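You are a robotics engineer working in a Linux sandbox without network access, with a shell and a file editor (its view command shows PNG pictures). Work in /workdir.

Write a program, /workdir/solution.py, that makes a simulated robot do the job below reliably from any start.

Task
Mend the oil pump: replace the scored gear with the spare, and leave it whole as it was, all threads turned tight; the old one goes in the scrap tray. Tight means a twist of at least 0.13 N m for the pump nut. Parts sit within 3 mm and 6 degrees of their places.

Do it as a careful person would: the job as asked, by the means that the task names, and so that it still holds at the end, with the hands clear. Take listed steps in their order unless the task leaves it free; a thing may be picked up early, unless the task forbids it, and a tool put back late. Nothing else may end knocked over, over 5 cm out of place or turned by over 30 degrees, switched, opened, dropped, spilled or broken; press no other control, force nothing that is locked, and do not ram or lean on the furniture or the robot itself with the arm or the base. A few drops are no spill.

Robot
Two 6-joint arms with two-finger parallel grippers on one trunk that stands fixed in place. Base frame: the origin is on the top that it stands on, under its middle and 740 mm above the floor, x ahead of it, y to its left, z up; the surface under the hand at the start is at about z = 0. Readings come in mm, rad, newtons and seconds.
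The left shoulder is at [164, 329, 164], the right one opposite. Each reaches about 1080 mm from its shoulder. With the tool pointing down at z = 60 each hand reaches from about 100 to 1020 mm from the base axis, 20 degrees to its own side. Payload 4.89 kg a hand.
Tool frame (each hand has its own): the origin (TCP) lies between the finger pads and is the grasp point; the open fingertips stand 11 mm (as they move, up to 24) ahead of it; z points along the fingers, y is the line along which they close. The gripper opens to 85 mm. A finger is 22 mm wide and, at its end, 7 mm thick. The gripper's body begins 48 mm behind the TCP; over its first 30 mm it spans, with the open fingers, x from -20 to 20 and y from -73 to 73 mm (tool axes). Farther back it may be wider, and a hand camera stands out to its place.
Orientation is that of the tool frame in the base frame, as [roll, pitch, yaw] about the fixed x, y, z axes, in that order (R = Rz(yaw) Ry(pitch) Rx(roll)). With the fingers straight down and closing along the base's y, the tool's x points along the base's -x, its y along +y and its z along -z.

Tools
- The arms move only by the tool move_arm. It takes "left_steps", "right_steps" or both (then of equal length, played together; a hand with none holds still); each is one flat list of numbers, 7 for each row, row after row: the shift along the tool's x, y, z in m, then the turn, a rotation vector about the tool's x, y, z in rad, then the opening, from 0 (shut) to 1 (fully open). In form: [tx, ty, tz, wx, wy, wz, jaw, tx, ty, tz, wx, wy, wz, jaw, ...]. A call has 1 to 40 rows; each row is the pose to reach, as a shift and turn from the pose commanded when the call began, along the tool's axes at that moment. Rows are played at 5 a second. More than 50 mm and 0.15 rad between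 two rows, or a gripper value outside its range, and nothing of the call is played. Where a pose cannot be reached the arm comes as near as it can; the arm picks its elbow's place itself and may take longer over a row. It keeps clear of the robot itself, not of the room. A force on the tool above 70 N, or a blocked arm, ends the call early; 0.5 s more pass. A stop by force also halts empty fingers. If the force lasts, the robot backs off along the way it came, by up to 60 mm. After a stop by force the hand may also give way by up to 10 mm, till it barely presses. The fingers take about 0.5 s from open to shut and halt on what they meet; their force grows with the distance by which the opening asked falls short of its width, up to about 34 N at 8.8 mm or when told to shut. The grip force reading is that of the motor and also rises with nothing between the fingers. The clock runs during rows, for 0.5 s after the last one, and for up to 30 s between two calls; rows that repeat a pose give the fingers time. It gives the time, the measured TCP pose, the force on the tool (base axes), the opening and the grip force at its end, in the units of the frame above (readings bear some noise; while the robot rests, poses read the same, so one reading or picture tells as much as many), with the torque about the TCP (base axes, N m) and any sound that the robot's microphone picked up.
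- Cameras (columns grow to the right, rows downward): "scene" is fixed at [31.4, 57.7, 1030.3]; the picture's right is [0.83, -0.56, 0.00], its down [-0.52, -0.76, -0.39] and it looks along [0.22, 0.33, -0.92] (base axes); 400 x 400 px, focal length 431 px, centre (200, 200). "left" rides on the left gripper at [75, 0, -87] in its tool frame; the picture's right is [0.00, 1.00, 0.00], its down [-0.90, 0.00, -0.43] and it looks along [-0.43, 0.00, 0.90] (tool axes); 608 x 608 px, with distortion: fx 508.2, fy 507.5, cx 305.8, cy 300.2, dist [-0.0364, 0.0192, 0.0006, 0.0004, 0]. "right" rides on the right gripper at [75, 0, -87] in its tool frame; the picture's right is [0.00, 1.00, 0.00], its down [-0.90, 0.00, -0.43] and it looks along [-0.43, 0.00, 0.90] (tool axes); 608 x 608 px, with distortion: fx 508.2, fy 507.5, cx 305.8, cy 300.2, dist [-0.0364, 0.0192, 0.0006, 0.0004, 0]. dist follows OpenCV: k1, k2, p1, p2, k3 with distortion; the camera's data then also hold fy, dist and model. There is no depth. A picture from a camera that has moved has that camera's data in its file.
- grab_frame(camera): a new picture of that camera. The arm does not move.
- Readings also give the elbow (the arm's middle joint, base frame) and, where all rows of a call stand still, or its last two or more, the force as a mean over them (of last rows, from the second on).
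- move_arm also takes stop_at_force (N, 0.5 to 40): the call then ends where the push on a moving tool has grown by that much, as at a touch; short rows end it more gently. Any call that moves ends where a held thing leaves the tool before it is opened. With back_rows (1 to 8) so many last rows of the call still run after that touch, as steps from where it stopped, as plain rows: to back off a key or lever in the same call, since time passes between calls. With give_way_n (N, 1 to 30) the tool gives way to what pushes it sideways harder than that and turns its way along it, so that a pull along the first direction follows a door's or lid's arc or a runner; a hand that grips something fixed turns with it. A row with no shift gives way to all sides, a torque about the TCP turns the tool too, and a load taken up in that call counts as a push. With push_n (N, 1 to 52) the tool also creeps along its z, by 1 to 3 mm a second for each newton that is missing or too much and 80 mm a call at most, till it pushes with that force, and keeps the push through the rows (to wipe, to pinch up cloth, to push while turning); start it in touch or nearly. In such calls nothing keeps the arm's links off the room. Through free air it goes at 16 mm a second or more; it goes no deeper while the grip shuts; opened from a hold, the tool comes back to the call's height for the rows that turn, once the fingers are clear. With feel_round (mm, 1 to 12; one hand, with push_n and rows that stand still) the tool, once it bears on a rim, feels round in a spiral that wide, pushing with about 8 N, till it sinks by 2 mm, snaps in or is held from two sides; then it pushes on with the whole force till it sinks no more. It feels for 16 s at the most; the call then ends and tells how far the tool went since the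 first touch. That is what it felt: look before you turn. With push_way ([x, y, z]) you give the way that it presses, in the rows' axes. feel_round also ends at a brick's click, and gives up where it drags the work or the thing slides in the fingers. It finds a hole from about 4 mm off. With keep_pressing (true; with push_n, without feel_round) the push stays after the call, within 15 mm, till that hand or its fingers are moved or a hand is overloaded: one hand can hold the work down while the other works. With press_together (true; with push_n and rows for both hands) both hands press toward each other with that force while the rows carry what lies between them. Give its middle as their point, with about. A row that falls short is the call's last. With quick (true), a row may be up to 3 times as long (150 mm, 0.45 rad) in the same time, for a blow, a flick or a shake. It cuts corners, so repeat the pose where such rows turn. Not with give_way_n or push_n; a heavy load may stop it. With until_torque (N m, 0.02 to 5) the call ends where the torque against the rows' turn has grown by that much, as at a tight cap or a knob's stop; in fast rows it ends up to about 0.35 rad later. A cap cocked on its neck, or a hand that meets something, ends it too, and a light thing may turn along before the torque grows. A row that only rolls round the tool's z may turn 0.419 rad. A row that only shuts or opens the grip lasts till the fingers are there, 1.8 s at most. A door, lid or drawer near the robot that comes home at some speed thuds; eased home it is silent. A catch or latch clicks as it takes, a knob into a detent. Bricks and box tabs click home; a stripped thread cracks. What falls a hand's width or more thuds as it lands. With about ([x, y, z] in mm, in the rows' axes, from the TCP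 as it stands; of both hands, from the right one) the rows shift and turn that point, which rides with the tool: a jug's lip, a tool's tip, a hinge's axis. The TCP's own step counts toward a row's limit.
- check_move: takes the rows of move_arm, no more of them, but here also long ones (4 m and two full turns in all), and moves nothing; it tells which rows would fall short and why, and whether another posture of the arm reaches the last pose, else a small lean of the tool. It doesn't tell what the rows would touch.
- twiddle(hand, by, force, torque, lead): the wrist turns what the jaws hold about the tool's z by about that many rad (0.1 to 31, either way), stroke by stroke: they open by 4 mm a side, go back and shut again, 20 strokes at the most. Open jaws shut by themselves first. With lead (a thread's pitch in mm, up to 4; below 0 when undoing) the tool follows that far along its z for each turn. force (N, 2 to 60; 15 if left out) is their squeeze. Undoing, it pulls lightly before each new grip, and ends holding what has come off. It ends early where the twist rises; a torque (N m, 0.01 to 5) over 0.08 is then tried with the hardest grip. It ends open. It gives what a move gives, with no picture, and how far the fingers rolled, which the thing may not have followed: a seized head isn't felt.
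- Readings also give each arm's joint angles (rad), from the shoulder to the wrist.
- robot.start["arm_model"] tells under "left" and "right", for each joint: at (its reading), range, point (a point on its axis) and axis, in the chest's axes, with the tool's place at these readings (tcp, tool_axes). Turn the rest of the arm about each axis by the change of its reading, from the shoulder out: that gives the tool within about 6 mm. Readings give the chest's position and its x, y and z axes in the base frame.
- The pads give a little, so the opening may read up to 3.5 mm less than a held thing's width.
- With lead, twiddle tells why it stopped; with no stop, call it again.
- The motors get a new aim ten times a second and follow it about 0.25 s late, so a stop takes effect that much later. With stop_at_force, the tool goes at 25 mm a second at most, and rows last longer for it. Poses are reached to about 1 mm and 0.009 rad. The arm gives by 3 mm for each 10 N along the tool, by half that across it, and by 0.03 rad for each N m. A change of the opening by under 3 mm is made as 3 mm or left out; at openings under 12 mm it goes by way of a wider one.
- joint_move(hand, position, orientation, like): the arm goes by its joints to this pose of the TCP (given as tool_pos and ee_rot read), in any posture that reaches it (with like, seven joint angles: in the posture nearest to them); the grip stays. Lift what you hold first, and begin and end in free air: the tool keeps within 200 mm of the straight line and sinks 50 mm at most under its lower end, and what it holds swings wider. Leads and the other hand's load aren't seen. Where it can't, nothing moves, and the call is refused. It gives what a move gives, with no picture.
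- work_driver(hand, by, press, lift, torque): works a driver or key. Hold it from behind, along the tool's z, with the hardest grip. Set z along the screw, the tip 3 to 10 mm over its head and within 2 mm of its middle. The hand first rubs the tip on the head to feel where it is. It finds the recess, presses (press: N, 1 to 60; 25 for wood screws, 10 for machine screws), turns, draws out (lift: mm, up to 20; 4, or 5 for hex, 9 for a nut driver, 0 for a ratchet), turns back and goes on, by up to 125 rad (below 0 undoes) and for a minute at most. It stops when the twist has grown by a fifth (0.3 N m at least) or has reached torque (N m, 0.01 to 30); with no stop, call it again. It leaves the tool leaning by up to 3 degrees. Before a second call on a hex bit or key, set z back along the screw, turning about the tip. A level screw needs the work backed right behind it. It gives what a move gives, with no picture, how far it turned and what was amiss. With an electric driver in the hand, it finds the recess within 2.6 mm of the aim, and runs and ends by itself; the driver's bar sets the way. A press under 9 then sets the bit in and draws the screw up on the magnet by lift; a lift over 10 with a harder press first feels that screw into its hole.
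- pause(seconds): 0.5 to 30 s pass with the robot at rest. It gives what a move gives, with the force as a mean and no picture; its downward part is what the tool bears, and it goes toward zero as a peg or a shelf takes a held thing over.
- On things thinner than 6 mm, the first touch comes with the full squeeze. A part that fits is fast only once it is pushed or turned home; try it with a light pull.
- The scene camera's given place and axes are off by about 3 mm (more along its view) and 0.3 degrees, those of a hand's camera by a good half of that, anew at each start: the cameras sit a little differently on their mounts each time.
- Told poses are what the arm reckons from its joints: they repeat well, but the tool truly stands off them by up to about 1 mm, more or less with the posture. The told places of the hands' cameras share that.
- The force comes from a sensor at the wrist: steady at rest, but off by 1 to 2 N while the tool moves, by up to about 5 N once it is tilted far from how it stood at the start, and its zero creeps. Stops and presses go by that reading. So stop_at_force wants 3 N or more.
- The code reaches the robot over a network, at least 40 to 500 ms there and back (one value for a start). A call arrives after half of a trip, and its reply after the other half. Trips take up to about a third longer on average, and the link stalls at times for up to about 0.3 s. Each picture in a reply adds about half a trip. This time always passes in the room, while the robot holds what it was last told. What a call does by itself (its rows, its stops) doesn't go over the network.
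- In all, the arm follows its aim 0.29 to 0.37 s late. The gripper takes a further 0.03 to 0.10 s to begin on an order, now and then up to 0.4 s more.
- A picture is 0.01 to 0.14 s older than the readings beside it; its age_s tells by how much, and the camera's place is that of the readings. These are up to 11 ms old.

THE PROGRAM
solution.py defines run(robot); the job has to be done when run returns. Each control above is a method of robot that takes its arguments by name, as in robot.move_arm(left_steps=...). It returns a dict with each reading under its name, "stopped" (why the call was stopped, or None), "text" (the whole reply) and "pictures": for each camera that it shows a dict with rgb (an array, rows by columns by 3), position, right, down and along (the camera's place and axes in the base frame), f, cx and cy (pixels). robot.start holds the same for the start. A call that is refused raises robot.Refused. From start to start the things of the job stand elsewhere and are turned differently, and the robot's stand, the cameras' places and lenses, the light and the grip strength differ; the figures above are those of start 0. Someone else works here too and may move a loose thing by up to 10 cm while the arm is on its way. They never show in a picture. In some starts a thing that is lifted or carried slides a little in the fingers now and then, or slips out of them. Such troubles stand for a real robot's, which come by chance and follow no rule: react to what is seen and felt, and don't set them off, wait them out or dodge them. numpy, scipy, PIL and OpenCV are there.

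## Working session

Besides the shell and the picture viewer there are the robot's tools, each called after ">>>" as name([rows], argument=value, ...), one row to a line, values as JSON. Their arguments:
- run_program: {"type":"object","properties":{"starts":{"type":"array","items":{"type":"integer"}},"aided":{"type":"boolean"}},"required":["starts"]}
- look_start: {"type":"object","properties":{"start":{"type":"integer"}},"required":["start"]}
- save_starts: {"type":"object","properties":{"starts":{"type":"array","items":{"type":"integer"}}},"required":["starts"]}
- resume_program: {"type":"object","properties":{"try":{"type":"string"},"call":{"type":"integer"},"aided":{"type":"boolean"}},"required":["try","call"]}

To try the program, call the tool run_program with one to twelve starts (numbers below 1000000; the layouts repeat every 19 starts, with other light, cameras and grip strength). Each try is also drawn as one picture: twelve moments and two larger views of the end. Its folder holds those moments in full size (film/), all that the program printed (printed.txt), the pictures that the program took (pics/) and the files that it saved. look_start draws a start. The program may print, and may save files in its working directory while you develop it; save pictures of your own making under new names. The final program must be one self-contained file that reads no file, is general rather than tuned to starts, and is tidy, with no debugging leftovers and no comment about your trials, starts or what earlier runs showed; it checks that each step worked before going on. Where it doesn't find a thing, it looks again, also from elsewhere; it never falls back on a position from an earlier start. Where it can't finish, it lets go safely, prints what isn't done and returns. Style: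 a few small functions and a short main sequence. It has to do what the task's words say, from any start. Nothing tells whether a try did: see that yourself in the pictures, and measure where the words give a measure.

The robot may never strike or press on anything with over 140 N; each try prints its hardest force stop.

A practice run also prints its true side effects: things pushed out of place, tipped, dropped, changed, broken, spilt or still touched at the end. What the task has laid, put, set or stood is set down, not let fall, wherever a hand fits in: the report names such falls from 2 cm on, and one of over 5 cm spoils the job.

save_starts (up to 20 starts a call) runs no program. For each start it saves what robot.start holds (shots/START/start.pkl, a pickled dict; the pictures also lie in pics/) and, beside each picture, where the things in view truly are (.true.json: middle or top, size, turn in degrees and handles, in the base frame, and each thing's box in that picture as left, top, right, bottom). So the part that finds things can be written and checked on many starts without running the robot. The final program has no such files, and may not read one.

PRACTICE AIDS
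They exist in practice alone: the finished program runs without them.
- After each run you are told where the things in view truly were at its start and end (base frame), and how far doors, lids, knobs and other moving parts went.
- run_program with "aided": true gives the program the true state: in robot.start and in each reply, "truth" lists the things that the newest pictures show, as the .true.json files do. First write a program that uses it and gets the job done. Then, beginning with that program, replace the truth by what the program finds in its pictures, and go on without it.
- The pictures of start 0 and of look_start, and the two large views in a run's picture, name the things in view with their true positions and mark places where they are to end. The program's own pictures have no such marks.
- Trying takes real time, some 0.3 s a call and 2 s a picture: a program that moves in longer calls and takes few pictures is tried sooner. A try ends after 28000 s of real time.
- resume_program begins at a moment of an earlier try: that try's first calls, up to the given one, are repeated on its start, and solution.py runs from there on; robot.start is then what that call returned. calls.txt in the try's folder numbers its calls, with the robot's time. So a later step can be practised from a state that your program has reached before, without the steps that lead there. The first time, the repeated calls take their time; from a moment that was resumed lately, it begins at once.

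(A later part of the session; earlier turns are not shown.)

```bash
cd /workdir; python3 -c "
import json,pickle
for i in range(19):
    d=pickle.load(open(f'shots/{i}/start.pkl','rb'))
    print(i,'L',d['left_tool_pos'],'R',d['right_tool_pos'],d['right_ee_rot'],'chest',d['chest position'],'cam',d['pictures']['scene']['position'],d['pictures']['scene']['f'], d['pictures']['right']['f'], d['arm_model']['left']['point'][0],d['arm_model']['right']['point'][0])
    for t in json.load(open(f'shots/{i}/pics/000_scene.true.json'))['things']:
        if 'centre' in t and t['name'] not in ('pump nut',): print('     ',t['name'],t['centre'],t.get('size'),t.get('yaw'),t.get('tilt'))
"
```

```text
0 L [370.4, 569.5, 384.9] R [382.3, 67.4, 381.9] [3.14, 0.0, -3.142] chest [-0.1, 0.1, 163.9] cam [  31.4   57.7 1030.3] 430.8 508.2 [60.0, 420.0, 0.0] [60.0, -420.0, 0.0]
      pump end plate [300.0, 105.0, 81.0] [150.0, 56.0, 22.0] -90.0 0
      leaflet [571.0, 225.0, 133.0] [420.0, 193.0, 265.0] -86.0 0
      scrap tray [340.0, 365.0, 13.0] [110.0, 110.0, 26.0] -90.0 0
1 L [523.5, 502.8, 302.9] R [559.5, -46.1, 328.9] [3.141, 0.0, 3.142] chest [0.1, 0.2, 164.3] cam [ 108.6   89.6 1037. ] 295.9 508.2 [60.0, 420.0, 0.0] [60.0, -420.0, 0.0]
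      spare [245.0, 124.0, 29.0] [39.0, 38.0, 58.0] 112.0 0
      pump end plate [350.0, 55.0, 81.0] [150.0, 56.0, 22.0] -90.0 0
      leaflet [603.0, 126.0, 133.0] [420.0, 193.0, 265.0] -85.0 0
      scrap tray [390.0, 315.0, 13.0] [110.0, 110.0, 26.0] -90.0 0
      leaflet [589.0, -375.0, 133.0] [420.0, 193.0, 265.0] -90.0 0
      starter motor [949.0, -111.0, 182.0] [215.0, 132.0, 85.0] -100.0 1
      outlet holder [255.0, -190.0, 40.0] [34.0, 34.0, 80.0] -90.0 0
2 L [581.1, 507.3, 309.4] R [557.8, -61.9, 368.6] [-3.141, 0.0, -3.141] chest [0.2, 0.1, 164.0] cam [-163.   -78.3 1370. ] 549.5 508.2 [60.0, 420.0, 0.0] [60.0, -420.0, 0.0]
      spare [120.0, 152.0, 29.0] [39.0, 38.0, 58.0] 74.0 0
      pump end plate [350.0, 55.0, 81.0] [150.0, 56.0, 22.0] -90.0 0
      leaflet [616.0, 116.0, 133.0] [420.0, 193.0, 265.0] -82.0 0
      leaflet [589.0, -375.0, 133.0] [420.0, 193.0, 265.0] -90.0 0
      shop rag [958.0, 379.0, 154.0] None None None
      starter motor [949.0, -111.0, 182.0] [215.0, 132.0, 85.0] -100.0 1
3 L [503.2, 361.2, 310.5] R [387.3, -30.1, 379.3] [3.142, 0.0, 3.142] chest [-0.1, 0.1, 164.1] cam [  42.5 -212.7  805.4] 489.6 508.2 [60.0, 420.0, 0.0] [60.0, -420.0, 0.0]
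      spare [365.0, 206.0, 29.0] [39.0, 38.0, 58.0] 144.0 0
      pump end plate [350.0, 55.0, 81.0] [150.0, 56.0, 22.0] -90.0 0
      scrap tray [390.0, 315.0, 13.0] [110.0, 110.0, 26.0] -90.0 0
      leaflet [574.0, 135.0, 133.0] [420.0, 193.0, 265.0] -86.0 0
      outlet holder [255.0, -190.0, 40.0] [34.0, 34.0, 80.0] -90.0 0
      gear block [260.0, 255.0, 12.0] [60.0, 60.0, 24.0] -90.0 0
      outlet holder [255.0, -265.0, 40.0] [34.0, 34.0, 80.0] -90.0 0
4 L [515.2, 529.2, 371.9] R [474.1, 10.8, 386.2] [3.142, 0.0, -3.141] chest [0.2, 0.0, 163.9] cam [  21.5   54.6 1041.6] 319.8 508.2 [60.0, 420.0, 0.0] [60.0, -420.0, 0.0]
      spare [155.0, 32.0, 29.0] [39.0, 38.0, 58.0] 165.0 0
      pump end plate [300.0, 105.0, 81.0] [150.0, 56.0, 22.0] -90.0 0
      leaflet [563.0, 161.0, 133.0] [420.0, 193.0, 265.0] -92.0 0
      scrap tray [340.0, 365.0, 13.0] [110.0, 110.0, 26.0] -90.0 0
5 L [485.2, 533.3, 280.8] R [387.4, 19.3, 372.9] [3.141, -0.002, -3.14] chest [0.0, -0.0, 164.0] cam [ -5.6  92.4 959.4] 419.7 508.2 [60.0, 420.0, 0.0] [60.0, -420.0, 0.0]
      spare [353.0, 226.0, 29.0] [39.0, 38.0, 58.0] 123.0 0
      pump end plate [250.0, 105.0, 81.0] [150.0, 56.0, 22.0] -90.0 0
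      leaflet [525.0, 211.0, 133.0] [420.0, 193.0, 265.0] -97.0 0
      scrap tray [290.0, 365.0, 13.0] [110.0, 110.0, 26.0] -90.0 0
      shop rag [858.0, 429.0, 154.0] None None None
      outlet holder [155.0, -140.0, 40.0] [34.0, 34.0, 80.0] -90.0 0
6 L [537.4, 415.9, 331.1] R [559.7, -44.2, 344.6] [3.141, 0.002, 3.142] chest [-0.0, -0.1, 164.0] cam [ 20.5  -2.1 966.1] 403.2 508.2 [60.0, 420.0, 0.0] [60.0, -420.0, 0.0]
      spare [268.0, 39.0, 29.0] [39.0, 38.0, 58.0] 157.0 0
      pump end plate [350.0, 55.0, 81.0] [150.0, 56.0, 22.0] -90.0 0
      leaflet [606.0, 158.0, 133.0] [420.0, 193.0, 265.0] -96.0 0
      scrap tray [390.0, 315.0, 13.0] [110.0, 110.0, 26.0] -90.0 0
      starter motor [949.0, -111.0, 182.0] [215.0, 132.0, 85.0] -100.0 1
      leaflet [589.0, -375.0, 133.0] [420.0, 193.0, 265.0] -90.0 0
7 L [491.4, 442.2, 332.2] R [558.3, -52.3, 354.3] [3.142, 0.002, 3.141] chest [0.0, 0.1, 164.2] cam [102.3 109.  983.7] 360.4 508.2 [60.0, 420.0, 0.0] [60.0, -420.0, 0.0]
      spare [415.0, 153.0, 29.0] [39.0, 38.0, 58.0] -76.0 0
      pump end plate [350.0, 55.0, 81.0] [150.0, 56.0, 22.0] -90.0 0
      leaflet [606.0, 144.0, 133.0] [420.0, 193.0, 265.0] -80.0 0
      scrap tray [390.0, 315.0, 13.0] [110.0, 110.0, 26.0] -90.0 0
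      leaflet [589.0, -375.0, 133.0] [420.0, 193.0, 265.0] -90.0 0
      starter motor [949.0, -111.0, 182.0] [215.0, 132.0, 85.0] -100.0 1
      gear block [260.0, 255.0, 12.0] [60.0, 60.0, 24.0] -90.0 0
8 L [426.2, 432.2, 361.8] R [555.3, -77.8, 309.9] [3.14, 0.0, 3.142] chest [-0.0, -0.0, 163.9] cam [  77.1   39.  1041.7] 464.1 508.2 [60.0, 420.0, 0.0] [60.0, -420.0, 0.0]
      spare [179.0, 200.0, 29.0] [39.0, 38.0, 58.0] -160.0 0
      pump end plate [350.0, 55.0, 81.0] [150.0, 56.0, 22.0] -90.0 0
      leaflet [606.0, 109.0, 133.0] [420.0, 193.0, 265.0] -99.0 0
      scrap tray [390.0, 315.0, 13.0] [110.0, 110.0, 26.0] -90.0 0
      leaflet [589.0, -375.0, 133.0] [420.0, 193.0, 265.0] -90.0 0
      starter motor [950.0, -110.0, 182.0] [215.0, 132.0, 85.0] -100.0 1
      outlet holder [255.0, -190.0, 40.0] [34.0, 34.0, 80.0] -90.0 0
      gear block [260.0, 255.0, 12.0] [60.0, 60.0, 24.0] -90.0 0
      outlet holder [255.0, -265.0, 40.0] [34.0, 34.0, 80.0] -90.0 0
9 L [613.2, 500.3, 280.9] R [474.9, -1.6, 346.3] [3.142, 0.002, 3.141] chest [0.0, 0.1, 163.9] cam [  12.  -904.1  634.7] 549.5 508.2 [60.0, 420.0, 0.0] [60.0, -420.0, 0.0]
      spare [192.0, -3.0, 29.0] [39.0, 38.0, 58.0] -157.0 0
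      pump end plate [300.0, 105.0, 81.0] [150.0, 56.0, 22.0] -90.0 0
      shop rag [908.0, 429.0, 154.0] None None None
      leaflet [509.0, 243.0, 133.0] [420.0, 193.0, 265.0] -82.0 0
      leaflet [539.0, -325.0, 133.0] [420.0, 193.0, 265.0] -90.0 0
      outlet holder [205.0, -140.0, 40.0] [34.0, 34.0, 80.0] -90.0 0
10 L [446.0, 607.6, 350.2] R [384.1, 62.5, 311.3] [-3.142, 0.002, 3.14] chest [0.0, -0.0, 164.0] cam [ 66.9  99.7 962.1] 413.4 508.2 [60.0, 420.0, 0.0] [60.0, -420.0, 0.0]
      spare [288.0, 206.0, 29.0] [39.0, 38.0, 58.0] -86.0 0
      pump end plate [350.0, 155.0, 81.0] [150.0, 56.0, 22.0] -90.0 0
      outlet holder [255.0, -90.0, 40.0] [34.0, 34.0, 80.0] -90.0 0
      leaflet [568.0, 264.0, 133.0] [420.0, 193.0, 265.0] -88.0 0
      outlet holder [255.0, -165.0, 40.0] [34.0, 34.0, 80.0] -90.0 0
      scrap tray [390.0, 415.0, 13.0] [110.0, 110.0, 26.0] -90.0 0
      outlet holder [255.0, -240.0, 40.0] [34.0, 34.0, 80.0] -90.0 0
      gear block [260.0, 355.0, 12.0] [60.0, 60.0, 24.0] -90.0 0
11 L [588.0, 485.3, 311.1] R [387.6, -18.3, 376.1] [3.14, 0.002, -3.141] chest [-0.1, 0.1, 164.1] cam [  46.    52.8 1095.6] 350.9 508.2 [60.0, 420.0, 0.0] [60.0, -420.0, 0.0]
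      spare [82.0, 223.0, 29.0] [39.0, 38.0, 58.0] 34.0 0
      pump end plate [300.0, 55.0, 81.0] [150.0, 56.0, 22.0] -90.0 0
      shop rag [908.0, 379.0, 154.0] None None None
      leaflet [577.0, 148.0, 133.0] [420.0, 193.0, 265.0] -83.0 0
      outlet holder [205.0, -190.0, 40.0] [34.0, 34.0, 80.0] -90.0 0
      scrap tray [340.0, 315.0, 13.0] [110.0, 110.0, 26.0] -90.0 0
12 L [447.9, 460.2, 296.5] R [560.7, -17.7, 339.8] [3.141, 0.001, -3.141] chest [-0.0, 0.1, 164.1] cam [ 38.5 211.8 999.5] 424.5 508.2 [60.0, 420.0, 0.0] [60.0, -420.0, 0.0]
      spare [323.0, 139.0, 29.0] [39.0, 38.0, 58.0] -55.0 0
      pump end plate [250.0, 55.0, 81.0] [150.0, 56.0, 22.0] -90.0 0
      leaflet [515.0, 111.0, 133.0] [420.0, 193.0, 265.0] -100.0 0
      starter motor [849.0, -111.0, 182.0] [215.0, 132.0, 85.0] -100.0 1
      scrap tray [290.0, 315.0, 13.0] [110.0, 110.0, 26.0] -90.0 0
      water pump [857.0, 159.0, 179.0] [194.0, 110.0, 78.0] -70.0 0
      shop rag [858.0, 379.0, 154.0] None None None
      leaflet [489.0, -375.0, 133.0] [420.0, 193.0, 265.0] -90.0 0
13 L [513.3, 345.7, 291.6] R [559.8, -37.8, 282.9] [-3.142, 0.002, -3.142] chest [0.0, -0.1, 164.0] cam [ 99.  299.  982.6] 481.1 508.2 [60.0, 420.0, 0.0] [60.0, -420.0, 0.0]
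      spare [228.0, 112.0, 29.0] [39.0, 38.0, 58.0] 82.0 0
      pump end plate [350.0, 55.0, 81.0] [150.0, 56.0, 22.0] -90.0 0
      leaflet [592.0, 178.0, 133.0] [420.0, 193.0, 265.0] -87.0 0
      scrap tray [390.0, 315.0, 13.0] [110.0, 110.0, 26.0] -90.0 0
      gear block [260.0, 255.0, 12.0] [60.0, 60.0, 24.0] -90.0 0
      leaflet [589.0, -375.0, 133.0] [420.0, 193.0, 265.0] -90.0 0
      outlet holder [255.0, -190.0, 40.0] [34.0, 34.0, 80.0] -90.0 0
14 L [460.0, 434.4, 309.1] R [558.3, -46.9, 306.7] [3.14, 0.0, -3.141] chest [-0.0, -0.0, 164.1] cam [  30.8  -54.7 1023.8] 404.9 508.2 [60.0, 420.0, 0.0] [60.0, -420.0, 0.0]
      spare [128.0, 153.0, 29.0] [39.0, 38.0, 58.0] -25.0 0
      pump end plate [350.0, 55.0, 81.0] [150.0, 56.0, 22.0] -90.0 0
      leaflet [621.0, 123.0, 133.0] [420.0, 193.0, 265.0] -82.0 0
      scrap tray [390.0, 315.0, 13.0] [110.0, 110.0, 26.0] -90.0 0
      leaflet [589.0, -375.0, 133.0] [420.0, 193.0, 265.0] -90.0 0
      gear block [260.0, 255.0, 12.0] [60.0, 60.0, 24.0] -90.0 0
      outlet holder [255.0, -190.0, 40.0] [34.0, 34.0, 80.0] -90.0 0
15 L [376.3, 463.0, 369.5] R [385.6, 44.7, 316.5] [3.142, 0.0, -3.142] chest [-0.1, -0.1, 164.0] cam [ 64.2  20.8 911.5] 433.7 508.2 [60.0, 420.0, 0.0] [60.0, -420.0, 0.0]
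      spare [337.0, 253.0, 29.0] [39.0, 38.0, 58.0] 134.0 0
      pump end plate [300.0, 105.0, 81.0] [150.0, 56.0, 22.0] -90.0 0
      leaflet [531.0, 214.0, 133.0] [420.0, 193.0, 265.0] -86.0 0
      scrap tray [340.0, 365.0, 13.0] [110.0, 110.0, 26.0] -90.0 0
      gear block [210.0, 305.0, 12.0] [60.0, 60.0, 24.0] -90.0 0
16 L [541.4, 365.9, 381.7] R [468.4, -76.8, 382.4] [-3.142, 0.0, -3.14] chest [0.2, 0.0, 164.1] cam [ -63.6  -82.6 1274.6] 549.5 508.2 [60.0, 420.0, 0.0] [60.0, -420.0, 0.0]
      spare [457.0, 158.0, 29.0] [39.0, 38.0, 58.0] -30.0 0
      pump end plate [350.0, 55.0, 81.0] [150.0, 56.0, 22.0] -90.0 0
      leaflet [643.0, 64.0, 133.0] [420.0, 193.0, 265.0] -89.0 0
      scrap tray [390.0, 315.0, 13.0] [110.0, 110.0, 26.0] -90.0 0
      outlet holder [255.0, -190.0, 40.0] [34.0, 34.0, 80.0] -90.0 0
      leaflet [589.0, -375.0, 133.0] [420.0, 193.0, 265.0] -90.0 0
      outlet holder [255.0, -265.0, 40.0] [34.0, 34.0, 80.0] -90.0 0
17 L [661.8, 369.1, 289.1] R [586.9, -157.8, 310.0] [3.142, 0.0, -3.141] chest [-0.2, -0.1, 164.0] cam [101.1   3.6 991.5] 429.9 508.2 [60.0, 420.0, 0.0] [60.0, -420.0, 0.0]
      spare [447.0, 34.0, 29.0] [39.0, 38.0, 58.0] -21.0 0
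      pump end plate [350.0, 55.0, 81.0] [150.0, 56.0, 22.0] -90.0 0
      leaflet [589.0, -375.0, 133.0] [420.0, 193.0, 265.0] -90.0 0
      shop rag [958.0, 379.0, 154.0] None None None
      leaflet [617.0, 125.0, 133.0] [420.0, 193.0, 265.0] -83.0 0
      water pump [957.0, 159.0, 179.0] [194.0, 110.0, 78.0] -70.0 0
      starter motor [949.0, -111.0, 182.0] [215.0, 132.0, 85.0] -100.0 1
      scrap tray [373.0, 248.0, 13.0] [110.0, 110.0, 26.0] -4.0 0
      alternator [922.0, -375.0, 197.0] [142.0, 145.0, 115.0] 110.0 0
      outlet holder [255.0, -190.0, 40.0] [34.0, 34.0, 80.0] -90.0 0
      outlet holder [255.0, -265.0, 40.0] [34.0, 34.0, 80.0] -90.0 0
18 L [544.8, 530.7, 348.7] R [467.5, -83.3, 380.9] [-3.141, 0.0, 3.141] chest [0.1, -0.2, 164.1] cam [   3.1  -25.2 1042.9] 448.5 508.2 [60.0, 420.0, 0.0] [60.0, -420.0, 0.0]
      pump end plate [350.0, 55.0, 81.0] [150.0, 56.0, 22.0] -90.0 0
      leaflet [601.0, 216.0, 133.0] [420.0, 193.0, 265.0] -98.0 0
      leaflet [589.0, -375.0, 133.0] [420.0, 193.0, 265.0] -90.0 0
```

```bash
mkdir -p /workdir/dev; cd /workdir; cat > dev/base.py <<'EOF'
import numpy as np, cv2, pickle
from scipy.spatial.transform import Rotation as Rot

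def down(yaw):
    """Fingers down; yaw 0 puts the camera on the robot's side."""
    return Rot.from_euler('z', yaw).as_matrix() @ np.diag([-1., 1., -1.])

class Hand:
    def __init__(s, robot, side):
        s.robot, s.side = robot, side
        s.take(robot.start); s.jaw = min(1., s.width/85.)
        if s.jaw>0.98: s.jaw=1.
    def take(s, r):
        s.r = r
        s.pos = np.array(r[s.side+'_tool_pos'], float)
        s.R = Rot.from_euler('xyz', r[s.side+'_ee_rot']).as_matrix()
        s.width = r[s.side+'_gripper_width']; s.force = np.array(r[s.side+'_force'])
        return r
    def rows(s, way, step=45., turn=0.14):
        rows=[]; p0,R0=s.pos,s.R
        for p,R,j in way:
            p=np.array(p,float); w=Rot.from_matrix(R0.T@R).as_rotvec()
            n=int(max(1,np.ceil(np.linalg.norm(p-p0)/step),np.ceil(np.linalg.norm(w)/turn)))
            for k in range(1,n+1):
                pk=p0+(p-p0)*k/n; Rk=R0@Rot.from_rotvec(w*k/n).as_matrix()
                rows.append([*(s.R.T@(pk-s.pos)/1000),*Rot.from_matrix(s.R.T@Rk).as_rotvec(),j])
            p0,R0=p,R
        return rows
    def go(s, p=None, R=None, jaw=None, step=45., turn=0.14, hold=0, **kw):
        p = s.pos if p is None else p; R = s.R if R is None else R
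        if jaw is not None: s.jaw = jaw/85.
        rows=s.rows([(p,R,s.jaw)],step,turn); rows+= [rows[-1]]*hold
        r=s.take(s.robot.move_arm(**{s.side+'_steps':[float(v) for row in rows for v in row]},**kw))
        s.log('go',p)
        return r
    def log(s,*a):
        r=s.r
        print(s.side,*[np.round(x,1) if isinstance(x,(list,tuple,np.ndarray)) else x for x in a],'->',s.pos,r[s.side+'_ee_rot'],'w',s.width,'gf',r[s.side+'_grip_force'],'F',s.force,'T',r[s.side+'_wrist_torque'],'t',r['clock'],'stop',r['stopped'],'pics',list(r.get('pictures',{})))
        extra=[l for l in r['text'].split('\n') if not l.startswith(('clock','left_','right_','chest'))]
        if extra: print('     ',extra)
    def look(s,name,cam=None):
        cam=cam or s.side
        r=s.robot.grab_frame(camera=cam); p=r['pictures'][cam]
        pickle.dump({'pic':p,'pos':s.pos,'R':s.R,'truth':r.get('truth')},open(name+'.pkl','wb'))
        cv2.imwrite(name+'.png',p['rgb'][...,::-1])
        return p
def truth(r,name):
    t=r['truth']; t=t['things'] if isinstance(t,dict) else t
    return [x for x in t if x['name']==name and 'centre' in x]
def campose(R, target, dist):
    """TCP position so the camera's axis meets target at dist."""
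    return np.array(target,float)-R@(np.array([75,0,-87.])+dist*np.array([-0.4306,0,0.9026]))
EOF
cat > dev/e1.py <<'EOF'
def run(robot):
    print(robot.start.get('truth'))
    print([m for m in dir(robot) if not m.startswith('_')])
    h=Hand(robot,'right')
    P=np.array([350,55,81.])
    h.go([330,100,380],down(0))
    # leaflet
    R=down(0)@Rot.from_euler('y',-0.55).as_matrix()
    h.go([330,130,300],R); h.look('leaf0')
    h.go([380,230,250],R); h.look('leaf1')
    h.go([380,30,250],R); h.look('leaf2')
    R=down(0)@Rot.from_euler('y',0.445).as_matrix()
    h.go([300,100,380],down(0))
    h.go(campose(R,[330,130,0],520),R); h.look('top0')
    h.go(campose(R,P,220),R); h.look('top1')
    R=down(0)
    h.go(campose(R,P,220),R); h.look('top2')
    h.go(campose(R,P+[0,60,10],150),R); h.look('top3')
    h.go(campose(R,[245,124,30],220),R); h.look('spare')
    print(h.r['text'])
EOF
cat dev/base.py dev/e1.py > solution.py
```

```text
(no output)
```

>>> run_program(starts=[1], aided=true)

```text
start 1: the program ran to its end; ended at 17 s after 18 calls; force stops 0; side effects: none; picture: runs/003_start1/film.png
truly, at the start (base frame, mm): spare middle [245.0, 124.0, 29.0], turned 112.0 degrees; pump end plate middle [350.0, 55.0, 81.0], turned -90.0 degrees; scrap tray top [390.0, 315.0, 4.0], turned -90.0 degrees; leaflet middle [603.0, 126.0, 133.0], turned -85.0 degrees; scrap tray middle [390.0, 315.0, 13.0], turned -90.0 degrees; leaflet middle [589.0, -375.0, 133.0], turned -90.0 degrees; starter motor middle [949.0, -111.0, 182.0], turned -100.0 degrees; outlet holder middle [255.0, -190.0, 40.0], turned -90.0 degrees
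truly, at the end (base frame, mm): spare middle [245.0, 124.0, 29.0], turned 112.0 degrees; pump end plate middle [350.0, 55.0, 81.0], turned -90.0 degrees; pump nut middle [350.0, 115.0, 90.0], turned -90.0 degrees; scrap tray top [390.0, 315.0, 4.0], turned -90.0 degrees; gear block middle [260.0, 255.0, 12.0], turned -90.0 degrees; scrap tray middle [390.0, 315.0, 13.0], turned -90.0 degrees; outlet holder middle [255.0, -190.0, 40.0], turned -90.0 degrees; leaflet middle [603.0, 126.0, 133.0], turned -85.0 degrees
w 85.2 gf 0.0 F [-1.   0.4  0.2] T [-0.07, -0.11, -0.05] t 5.2 stop None pics []
      ["right joints allow a turn about the tool's z of: [1.92, -4.014]"]
right go [380  30 250] -> [380.9  29.9 249.8] [3.141, 0.55, -3.134] w 85.2 gf 0.0 F [-1.1  0.6 -0.3] T [-0.09, -0.14, -0.06] t 7.2 stop None pics []
      ["right joints allow a turn about the tool's z of: [2.269, -3.84]"]
right go [300 100 380] -> [300.4 100.2 379.8] [-3.138, 0.003, 3.131] w 85.2 gf 0.0 F [ 0.1  0.4 -0.6] T [-0.06, 0.0, -0.01] t 8.9 stop None pics []
      ["right joints allow a turn about the tool's z of: [2.094, -3.84]"]
right go [360.2 130.  409.2] -> [360.5 130.6 409.2] [3.14, -0.443, -3.14] w 85.2 gf 0.0 F [ 0.1  0.2 -0.5] T [-0.05, 0.02, 0.01] t 10.4 stop None pics []
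      ["right joints allow a turn about the tool's z of: [2.269, -3.665]"]
right go [380.2  55.  190.2] -> [378.4  55.5 190.5] [-3.142, -0.45, -3.14] w 85.2 gf 0.1 F [ 0.3 -0.3  0.5] T [0.03, 0.0, 0.01] t 12.5 stop None pics []
      ["right joints allow a turn about the tool's z of: [2.443, -3.491]"]
right go [330.3  55.  192.6] -> [330.9  54.5 193. ] [3.137, -0.002, -3.138] w 85.2 gf 0.2 F [ 0.3 -0.3 -0.3] T [0.05, 0.03, -0.01] t 14.1 stop None pics []
      ["right joints allow a turn about the tool's z of: [2.269, -3.84]"]
right go [360.4 115.  139.4] -> [360.2 114.7 138.6] [-3.135, -0.004, -3.137] w 85.2 gf 0.1 F [ 0.   0.2 -0.1] T [-0.02, -0.01, 0.0] t 15.4 stop None pics []
      ["right joints allow a turn about the tool's z of: [2.094, -3.84]"]
right go [225.3 124.  141.6] -> [225.2 124.8 140.9] [3.136, 0.005, 3.136] w 85.2 gf 0.0 F [ 0.4 -0.1  0.2] T [0.02, 0.06, -0.01] t 17.1 stop None pics []
      ["right joints allow a turn about the tool's z of: [1.92, -4.014]"]
clock: 17.1
left_tool_pos: [523.5, 502.7, 302.8]
left_ee_rot: [3.141, 0.0, -3.141]
left_force: [0.1, 0.1, 0.2]
left_wrist_torque: [-0.02, 0.02, 0.01]
left_gripper_width: 85.2
left_grip_force: 0.1
left_joint angles: [-0.466, -0.091, 0.0, 1.77, 1.679, 1.571, -0.466]
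left_elbow: [29.0, 396.8, 587.0]
right_tool_pos: [225.2, 124.8, 140.9]
right_ee_rot: [3.136, 0.005, 3.136]
right_force: [0.4, -0.1, 0.2]
right_wrist_torque: [0.02, 0.06, -0.01]
right_gripper_width: 85.2
right_grip_force: 0.0
right_joint angles: [1.04, 0.262, 0.0, 1.82, 2.091, 1.573, 1.044]
right_elbow: [109.9, -320.9, 573.9]
right joints allow a turn about the tool's z of: [1.92, -4.014]
chest position: [0.1, 0.2, 164.3]
chest axes: [[1.0, 0.0, 0.0], [0.0, 1.0, 0.0], [0.0, 0.0, 1.0]]
```

```bash
cd /workdir; ls -R runs/003_start1; head -c 3000 runs/003_start1/printed.txt; cat runs/003_start1/calls.txt | cut -c1-200
```

```text
runs/003_start1:
calls.txt
film
film.png
leaf0.pkl
leaf0.png
leaf1.pkl
leaf1.png
leaf2.pkl
leaf2.png
pics
printed.txt
solution.py
spare.pkl
spare.png
top0.pkl
top0.png
top1.pkl
top1.png
top2.pkl
top2.png
top3.pkl
top3.png

runs/003_start1/film:
00_0s.png
01_0s.png
02_5s.png
03_5s.png
04_5s.png
05_10s.png
06_10s.png
07_15s.png
08_15s.png
09_15s.png
10_17s.png
11_17s.png

runs/003_start1/pics:
000_left.json
000_left.png
000_right.json
000_right.png
000_scene.json
000_scene.png
003_right.json
003_right.png
006_right.json
006_right.png
008_right.json
008_right.png
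012_right.json
012_right.png
014_right.json
014_right.png
016_right.json
016_right.png
019_right.json
019_right.png
021_right.json
021_right.png
[{'name': 'spare', 'centre': [245.0, 124.0, 29.0], 'size': [39.0, 38.0, 58.0], 'yaw': 112.0, 'tilt': 0, 'foot_top_z': [0.0, 58.0]}, {'name': 'pump end plate', 'centre': [350.0, 55.0, 81.0], 'size': [150.0, 56.0, 22.0], 'yaw': -90.0, 'tilt': 0, 'foot_top_z': [71.0, 92.0]}, {'name': 'scrap tray', 'top': [390.0, 315.0, 4.0], 'size': [100.0, 100.0], 'yaw': -90.0}, {'name': 'leaflet', 'centre': [603.0, 126.0, 133.0], 'size': [420.0, 193.0, 265.0], 'yaw': -85.0, 'tilt': 0, 'foot_top_z': [0.0, 265.0]}, {'name': 'scrap tray', 'centre': [390.0, 315.0, 13.0], 'size': [110.0, 110.0, 26.0], 'yaw': -90.0, 'tilt': 0, 'foot_top_z': [0.0, 26.0]}, {'name': 'leaflet', 'centre': [589.0, -375.0, 133.0], 'size': [420.0, 193.0, 265.0], 'yaw': -90.0, 'tilt': 0, 'foot_top_z': [0.0, 265.0]}, {'name': 'starter motor', 'centre': [949.0, -111.0, 182.0], 'size': [215.0, 132.0, 85.0], 'yaw': -100.0, 'tilt': 1, 'foot_top_z': [139.0, 226.0]}, {'name': 'outlet holder', 'centre': [255.0, -190.0, 40.0], 'size': [34.0, 34.0, 80.0], 'yaw': -90.0, 'tilt': 0, 'foot_top_z': [0.0, 80.0]}]
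['Refused', 'start']
right go [330 100 380] -> [329.7 100.2 379.9] [-3.14, 0.002, 3.142] w 85.2 gf 0.0 F [ 0.2 -0.6 -0.4] T [0.1, 0.02, 0.0] t 2.2 stop None pics []
      ["right joints allow a turn about the tool's z of: [2.094, -3.84]"]
right go [330 130 300] -> [330.  129.9 299.8] [3.139, 0.544, 3.138] w 85.2 gf 0.1 F [-1.1 -0.2  0.1] T [0.0, -0.13, 0.0] t 3.7 stop None pics []
      ["right joints allow a turn about the tool's z of: [1.92, -4.014]"]
right go [380 230 250] -> [379.9 230.3 250.1] [-3.14, 0.555, -3.142] w 85.2 gf 0.0 F [-1.   0.4  0.2] T [-0.07, -0.11, -0.05] t 5.2 stop None pics []
      ["right joints allow a turn about the tool's z of: [1.92, -4.014]"]
right go [380  30 250] -> [380.9  29.9 249.8] [3.141, 0.55, -3.134] w 85.2 gf 0.0 F [-1.1  0.6 -0.3] T [-0.09, -0.14, -0.06] t 7.2 stop None pics []
      ["right joints allow a turn about the tool's z of: [2.269, -3.84]"]
right go [300 100 380] -> [300.4 100.2 379.8] [-3.138, 0.003, 3.131] w 85.2 gf 0.0 F [ 0.1  0.4 -0.6] T [-0.06, 0.0, -0.01] t 8.9 stop None pics []
      ["right joints allow a turn about the tool's z of: [2.094, -3.84]"]
right go [360.2 130.  409.2] -> [360.5 130.6 409.2] [3.14, -0.443, -3.14] w 85.2 gf 0.0 F [ 0.1  0.2 -0.5] T [-0.05, 0.02, 0.01] t 10.4 stop None pics []
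      ["right joints allow a turn about the tool's z of: [2.269, -3.665]"]
right go [380.2  55.  190.2] -> [378.4  55.5 190.5] [-3.142, -0.45, -3.14] w 85.2 gf 0.1 F [ 0.3 -0.3  0.5] T [0.03, 0.0, 0.01] t 12.5 stop None pics []
      ["right joints allow a turn about the tool's z of: [2.443, -3.491]"]
right go [330.3  55.  192.6] -> [330.9  54.5 193. ] [3.137, -0.002, -3.138] w 85.2 gf 0.2 F [ 0.3 -0.3 -0.3] T [0.05, 0.03, -0.01] t 14.1 stop None pics []
      ["right joints allow a turn about the tool's z of: [2.269, -3.84]"]
right go [360.4 115.  139.4] -> [360.2 114.7 138.6] [-3.135, -0.004, -3.137] w 85.2 gf 0.1 F [ 0.   0.2 -0.1] T [-0.02, -1 2.2 s move_arm
2 3.7 s move_arm
3 3.8 s grab_frame
4 5.2 s move_arm
5 5.2 s grab_frame
6 7.2 s move_arm
7 7.3 s grab_frame
8 8.9 s move_arm
9 10.4 s move_arm
10 10.5 s grab_frame
11 12.5 s move_arm
12 12.5 s grab_frame
13 14.1 s move_arm
14 14.2 s grab_frame
15 15.4 s move_arm
16 15.5 s grab_frame
17 17.1 s move_arm
18 17.1 s grab_frame
```

```bash
cd /workdir; cat > dev/mont.py <<'EOF'
import sys
from PIL import Image, ImageDraw
import os
# mont.py out cols scale files...   (file may end with :rot or :x0,y0,x1,y1)
out,cols,sc=sys.argv[1],int(sys.argv[2]),float(sys.argv[3])
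ims=[]
for f in sys.argv[4:]:
    parts=f.split(':'); im=Image.open(parts[0]).convert('RGB')
    for p in parts[1:]:
        if p=='rot': im=im.rotate(180)
        else: im=im.crop(tuple(map(int,p.split(','))))
    im=im.resize((int(im.width*sc),int(im.height*sc)),Image.LANCZOS)
    ImageDraw.Draw(im).text((4,4),'/'.join(parts[0].split('/')[-3:]),fill='yellow'); ims.append(im)
w=max(i.width for i in ims);h=max(i.height for i in ims)
W=Image.new('RGB',(w*cols,h*((len(ims)+cols-1)//cols)))
for k,im in enumerate(ims): W.paste(im,((k%cols)*w,(k//cols)*h))
W.save(out)
EOF
d=runs/003_start1; python3 dev/mont.py pics/m.png 2 1.5 $d/leaf0.png:rot $d/leaf1.png:rot $d/leaf2.png:rot $d/top0.png:rot; python3 dev/mont.py pics/m2.png 2 1.5 $d/top1.png $d/top2.png $d/top3.png $d/spare.png
```

```text
(no output)
```

View /workdir/pics/m.png

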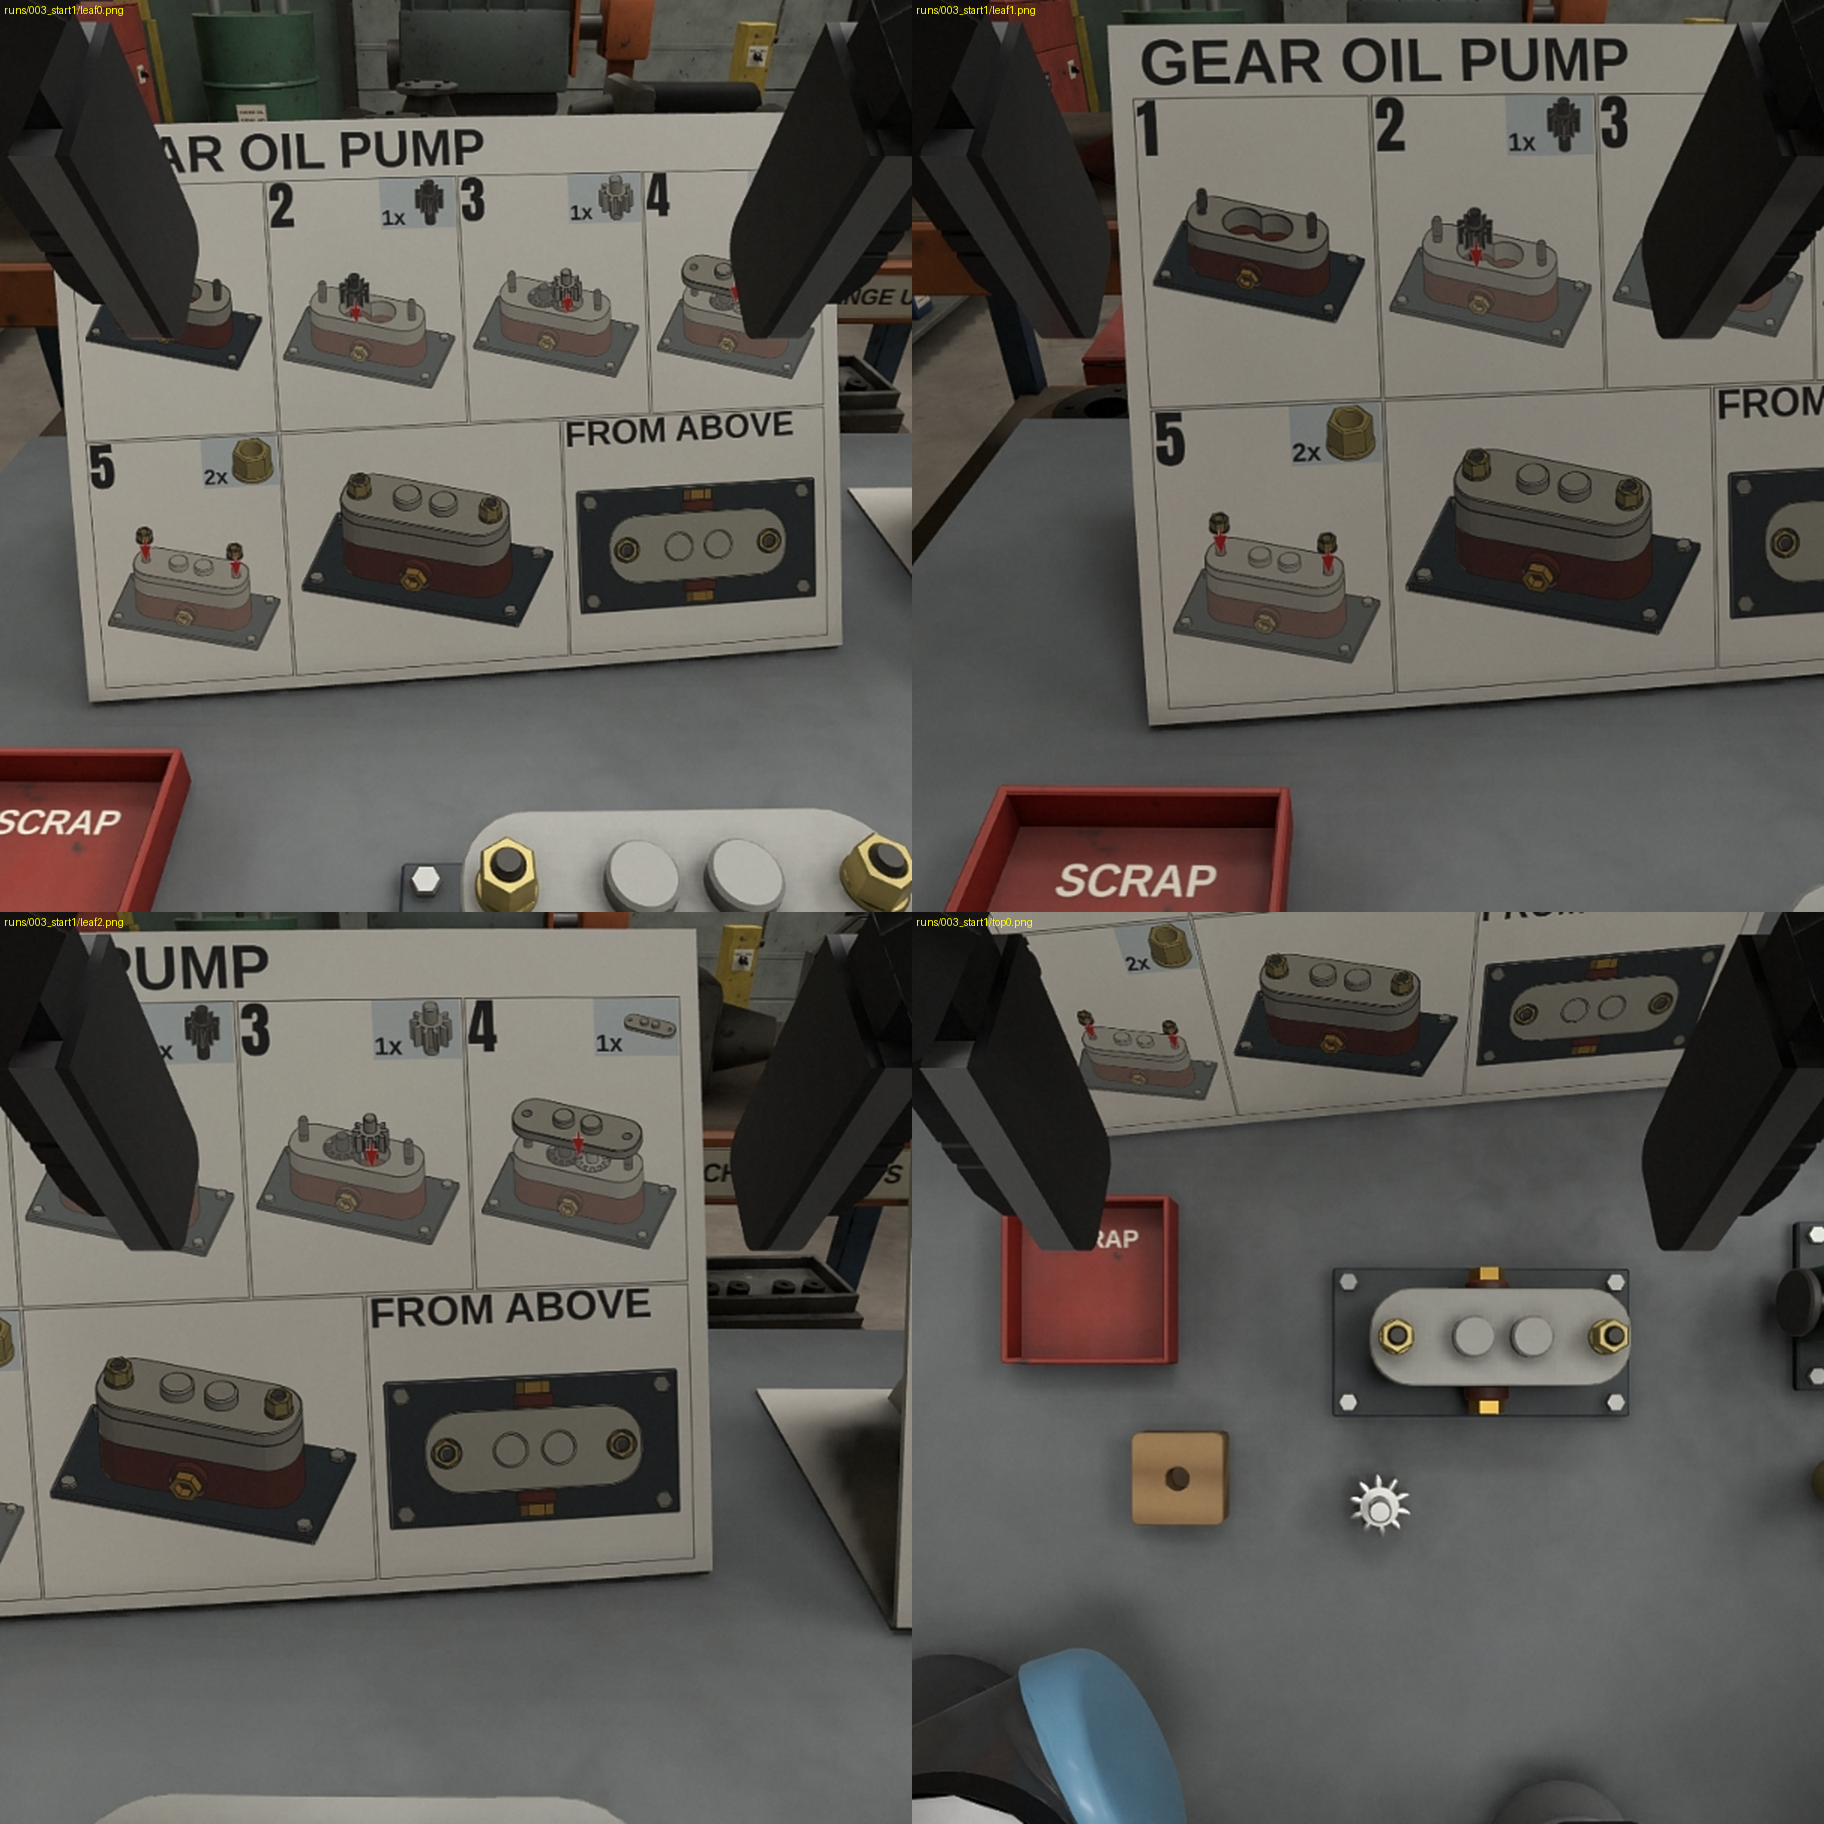

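View /workdir/pics/m2.png

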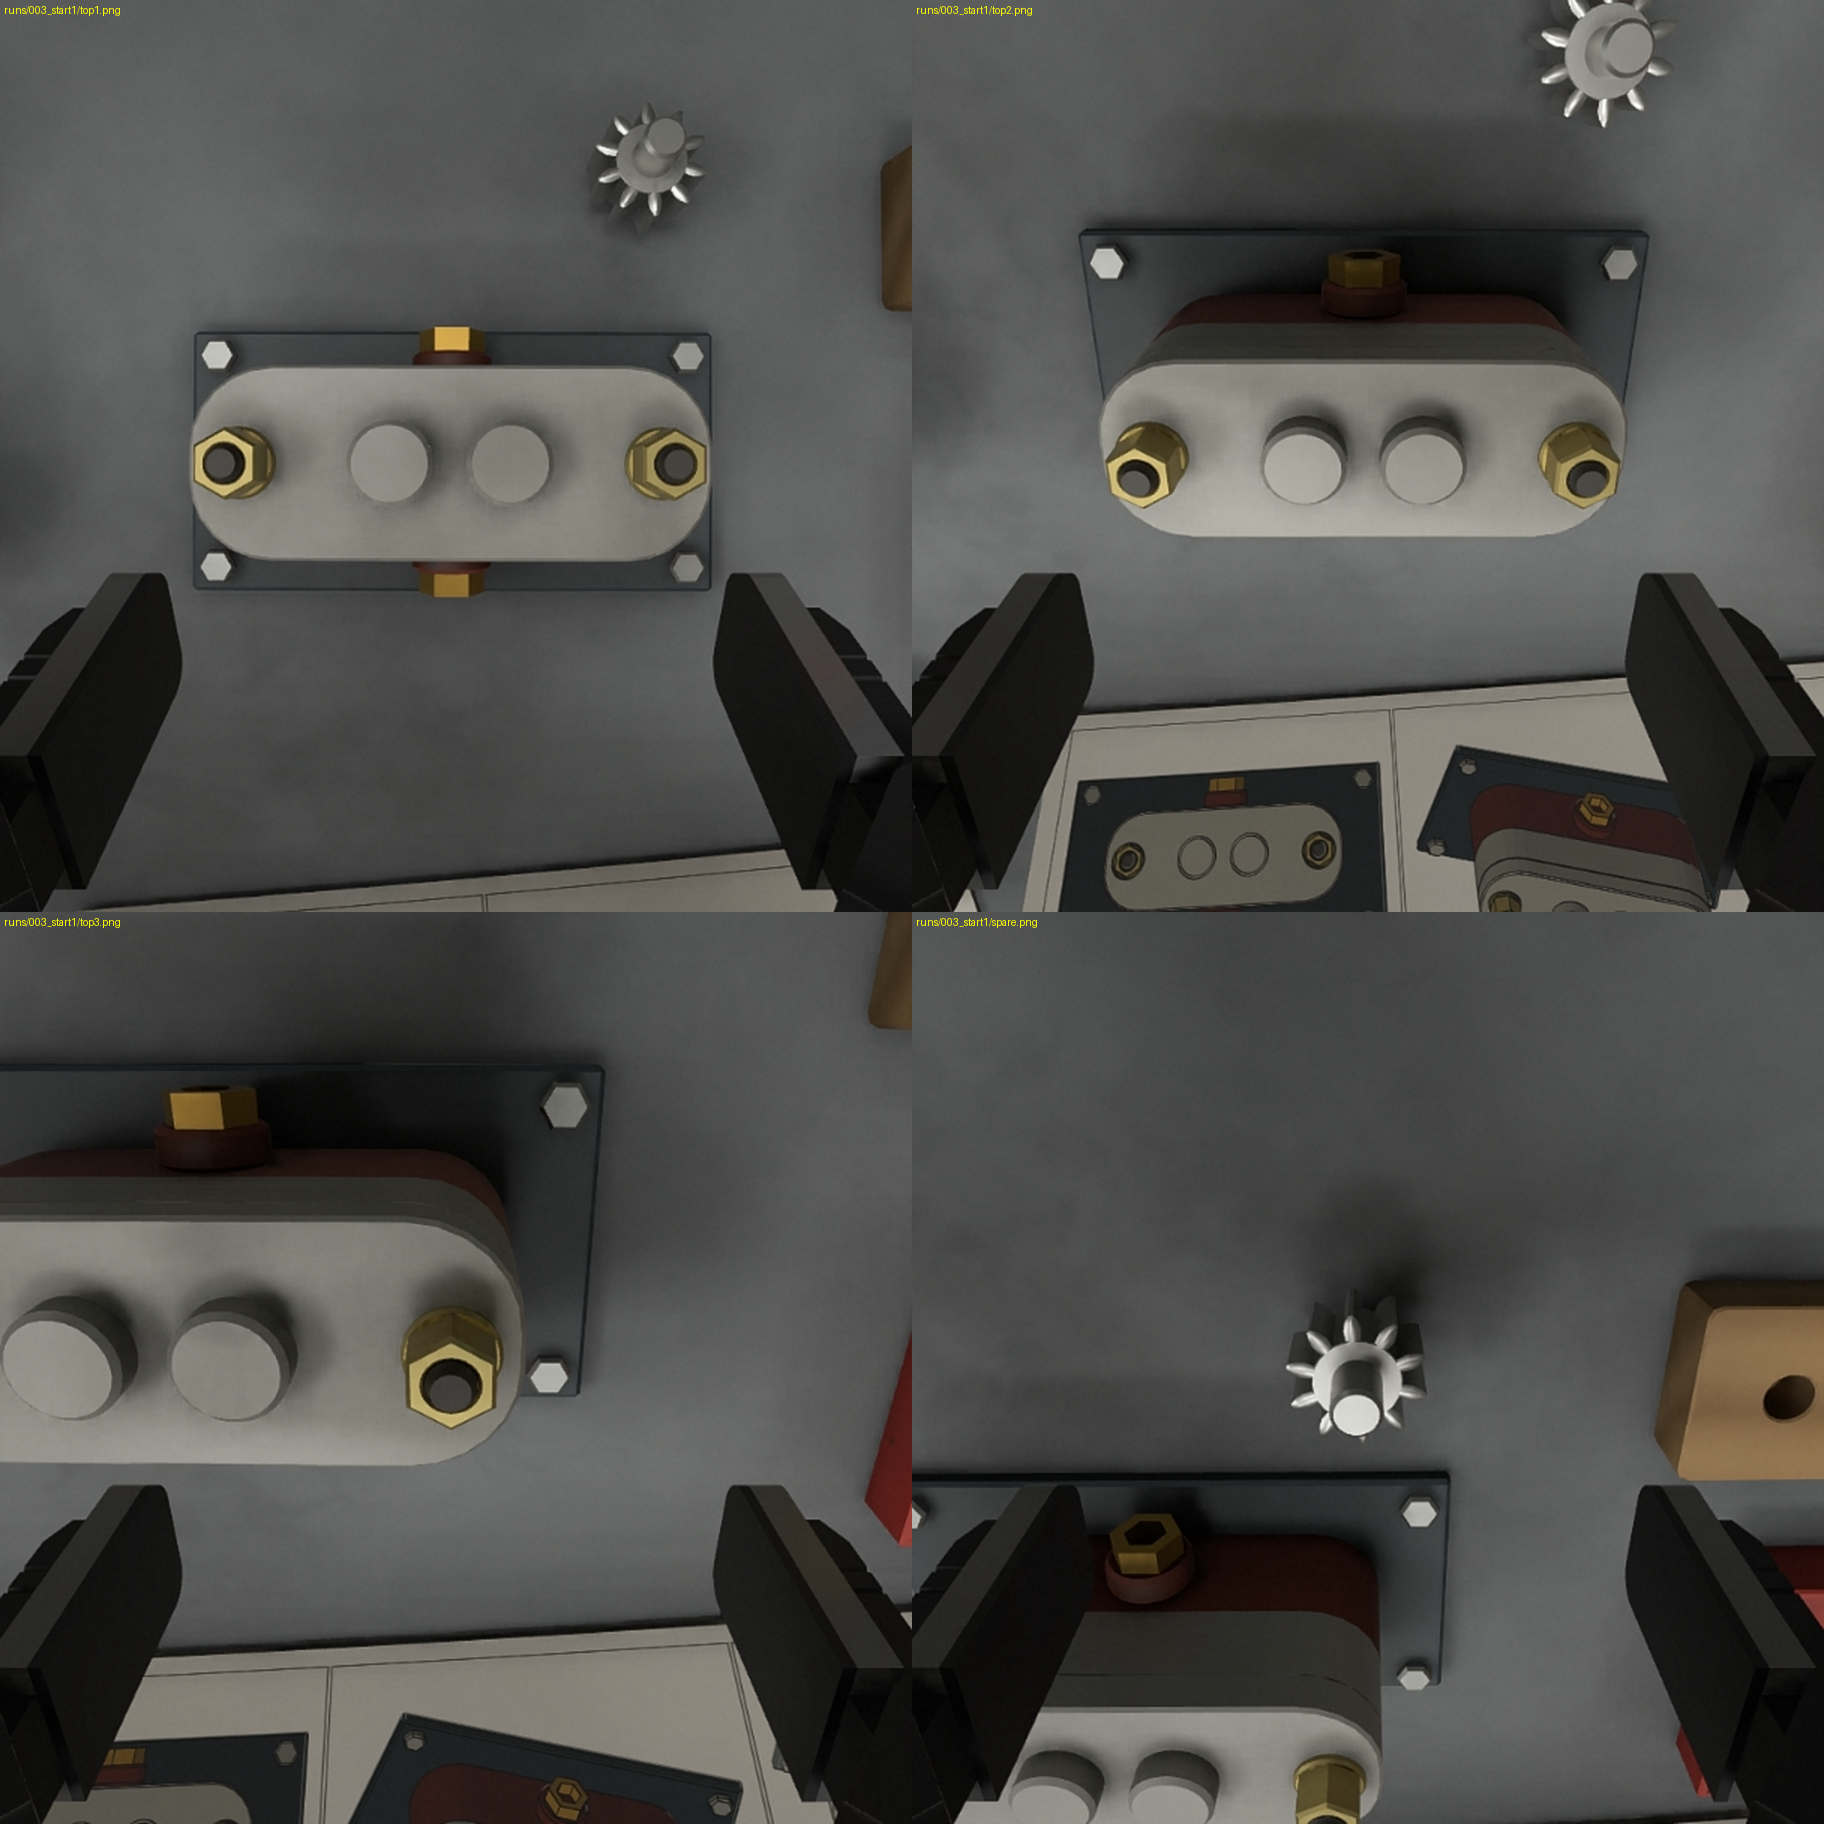

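```bash
cd /workdir; cat > dev/e2.py <<'EOF'
def show(r):
    for t in r.get('truth',[]):
        if t['name'] not in('leaflet','starter motor','outlet holder','scrap tray'): print('      T',t)
def run(robot):
    h=Hand(robot,'right')
    P=np.array([350,55,0.])
    R=down(0)
    h.go([330,55,330],R)
    for w in (85,60,40,25,17,12,0):
        h.go([220,0,60],R,jaw=w,hold=2)
        h.go([220,0,30],R)
        h.go([220,0,0],R,step=2,stop_at_force=4)
        h.take(robot.pause(seconds=0.5)); h.log('pause')
        h.go([220,0,60],R)
    h.go([220,0,160],R,jaw=30)
    N=P+[0,60,0]
    h.go(N+[0,0,160],R); h.go(N+[0,0,160],R); show(robot.grab_frame(camera='right'))
    h.go(N+[0,0,111],R,step=10,stop_at_force=5); h.look('n0')
    h.go(jaw=0,hold=2); h.look('n1')
    for k in range(4):
        r=h.take(robot.twiddle(hand='right',by=-6.28,lead=-1.5,force=30)); h.log('tw')
        h.look(f't{k}'); show(robot.grab_frame(camera='right'))
        print({k:v for k,v in r.items() if k not in('text','truth') and not k.startswith(('left','chest'))})
EOF
cat dev/base.py dev/e2.py > solution.py
```

```text
(no output)
```

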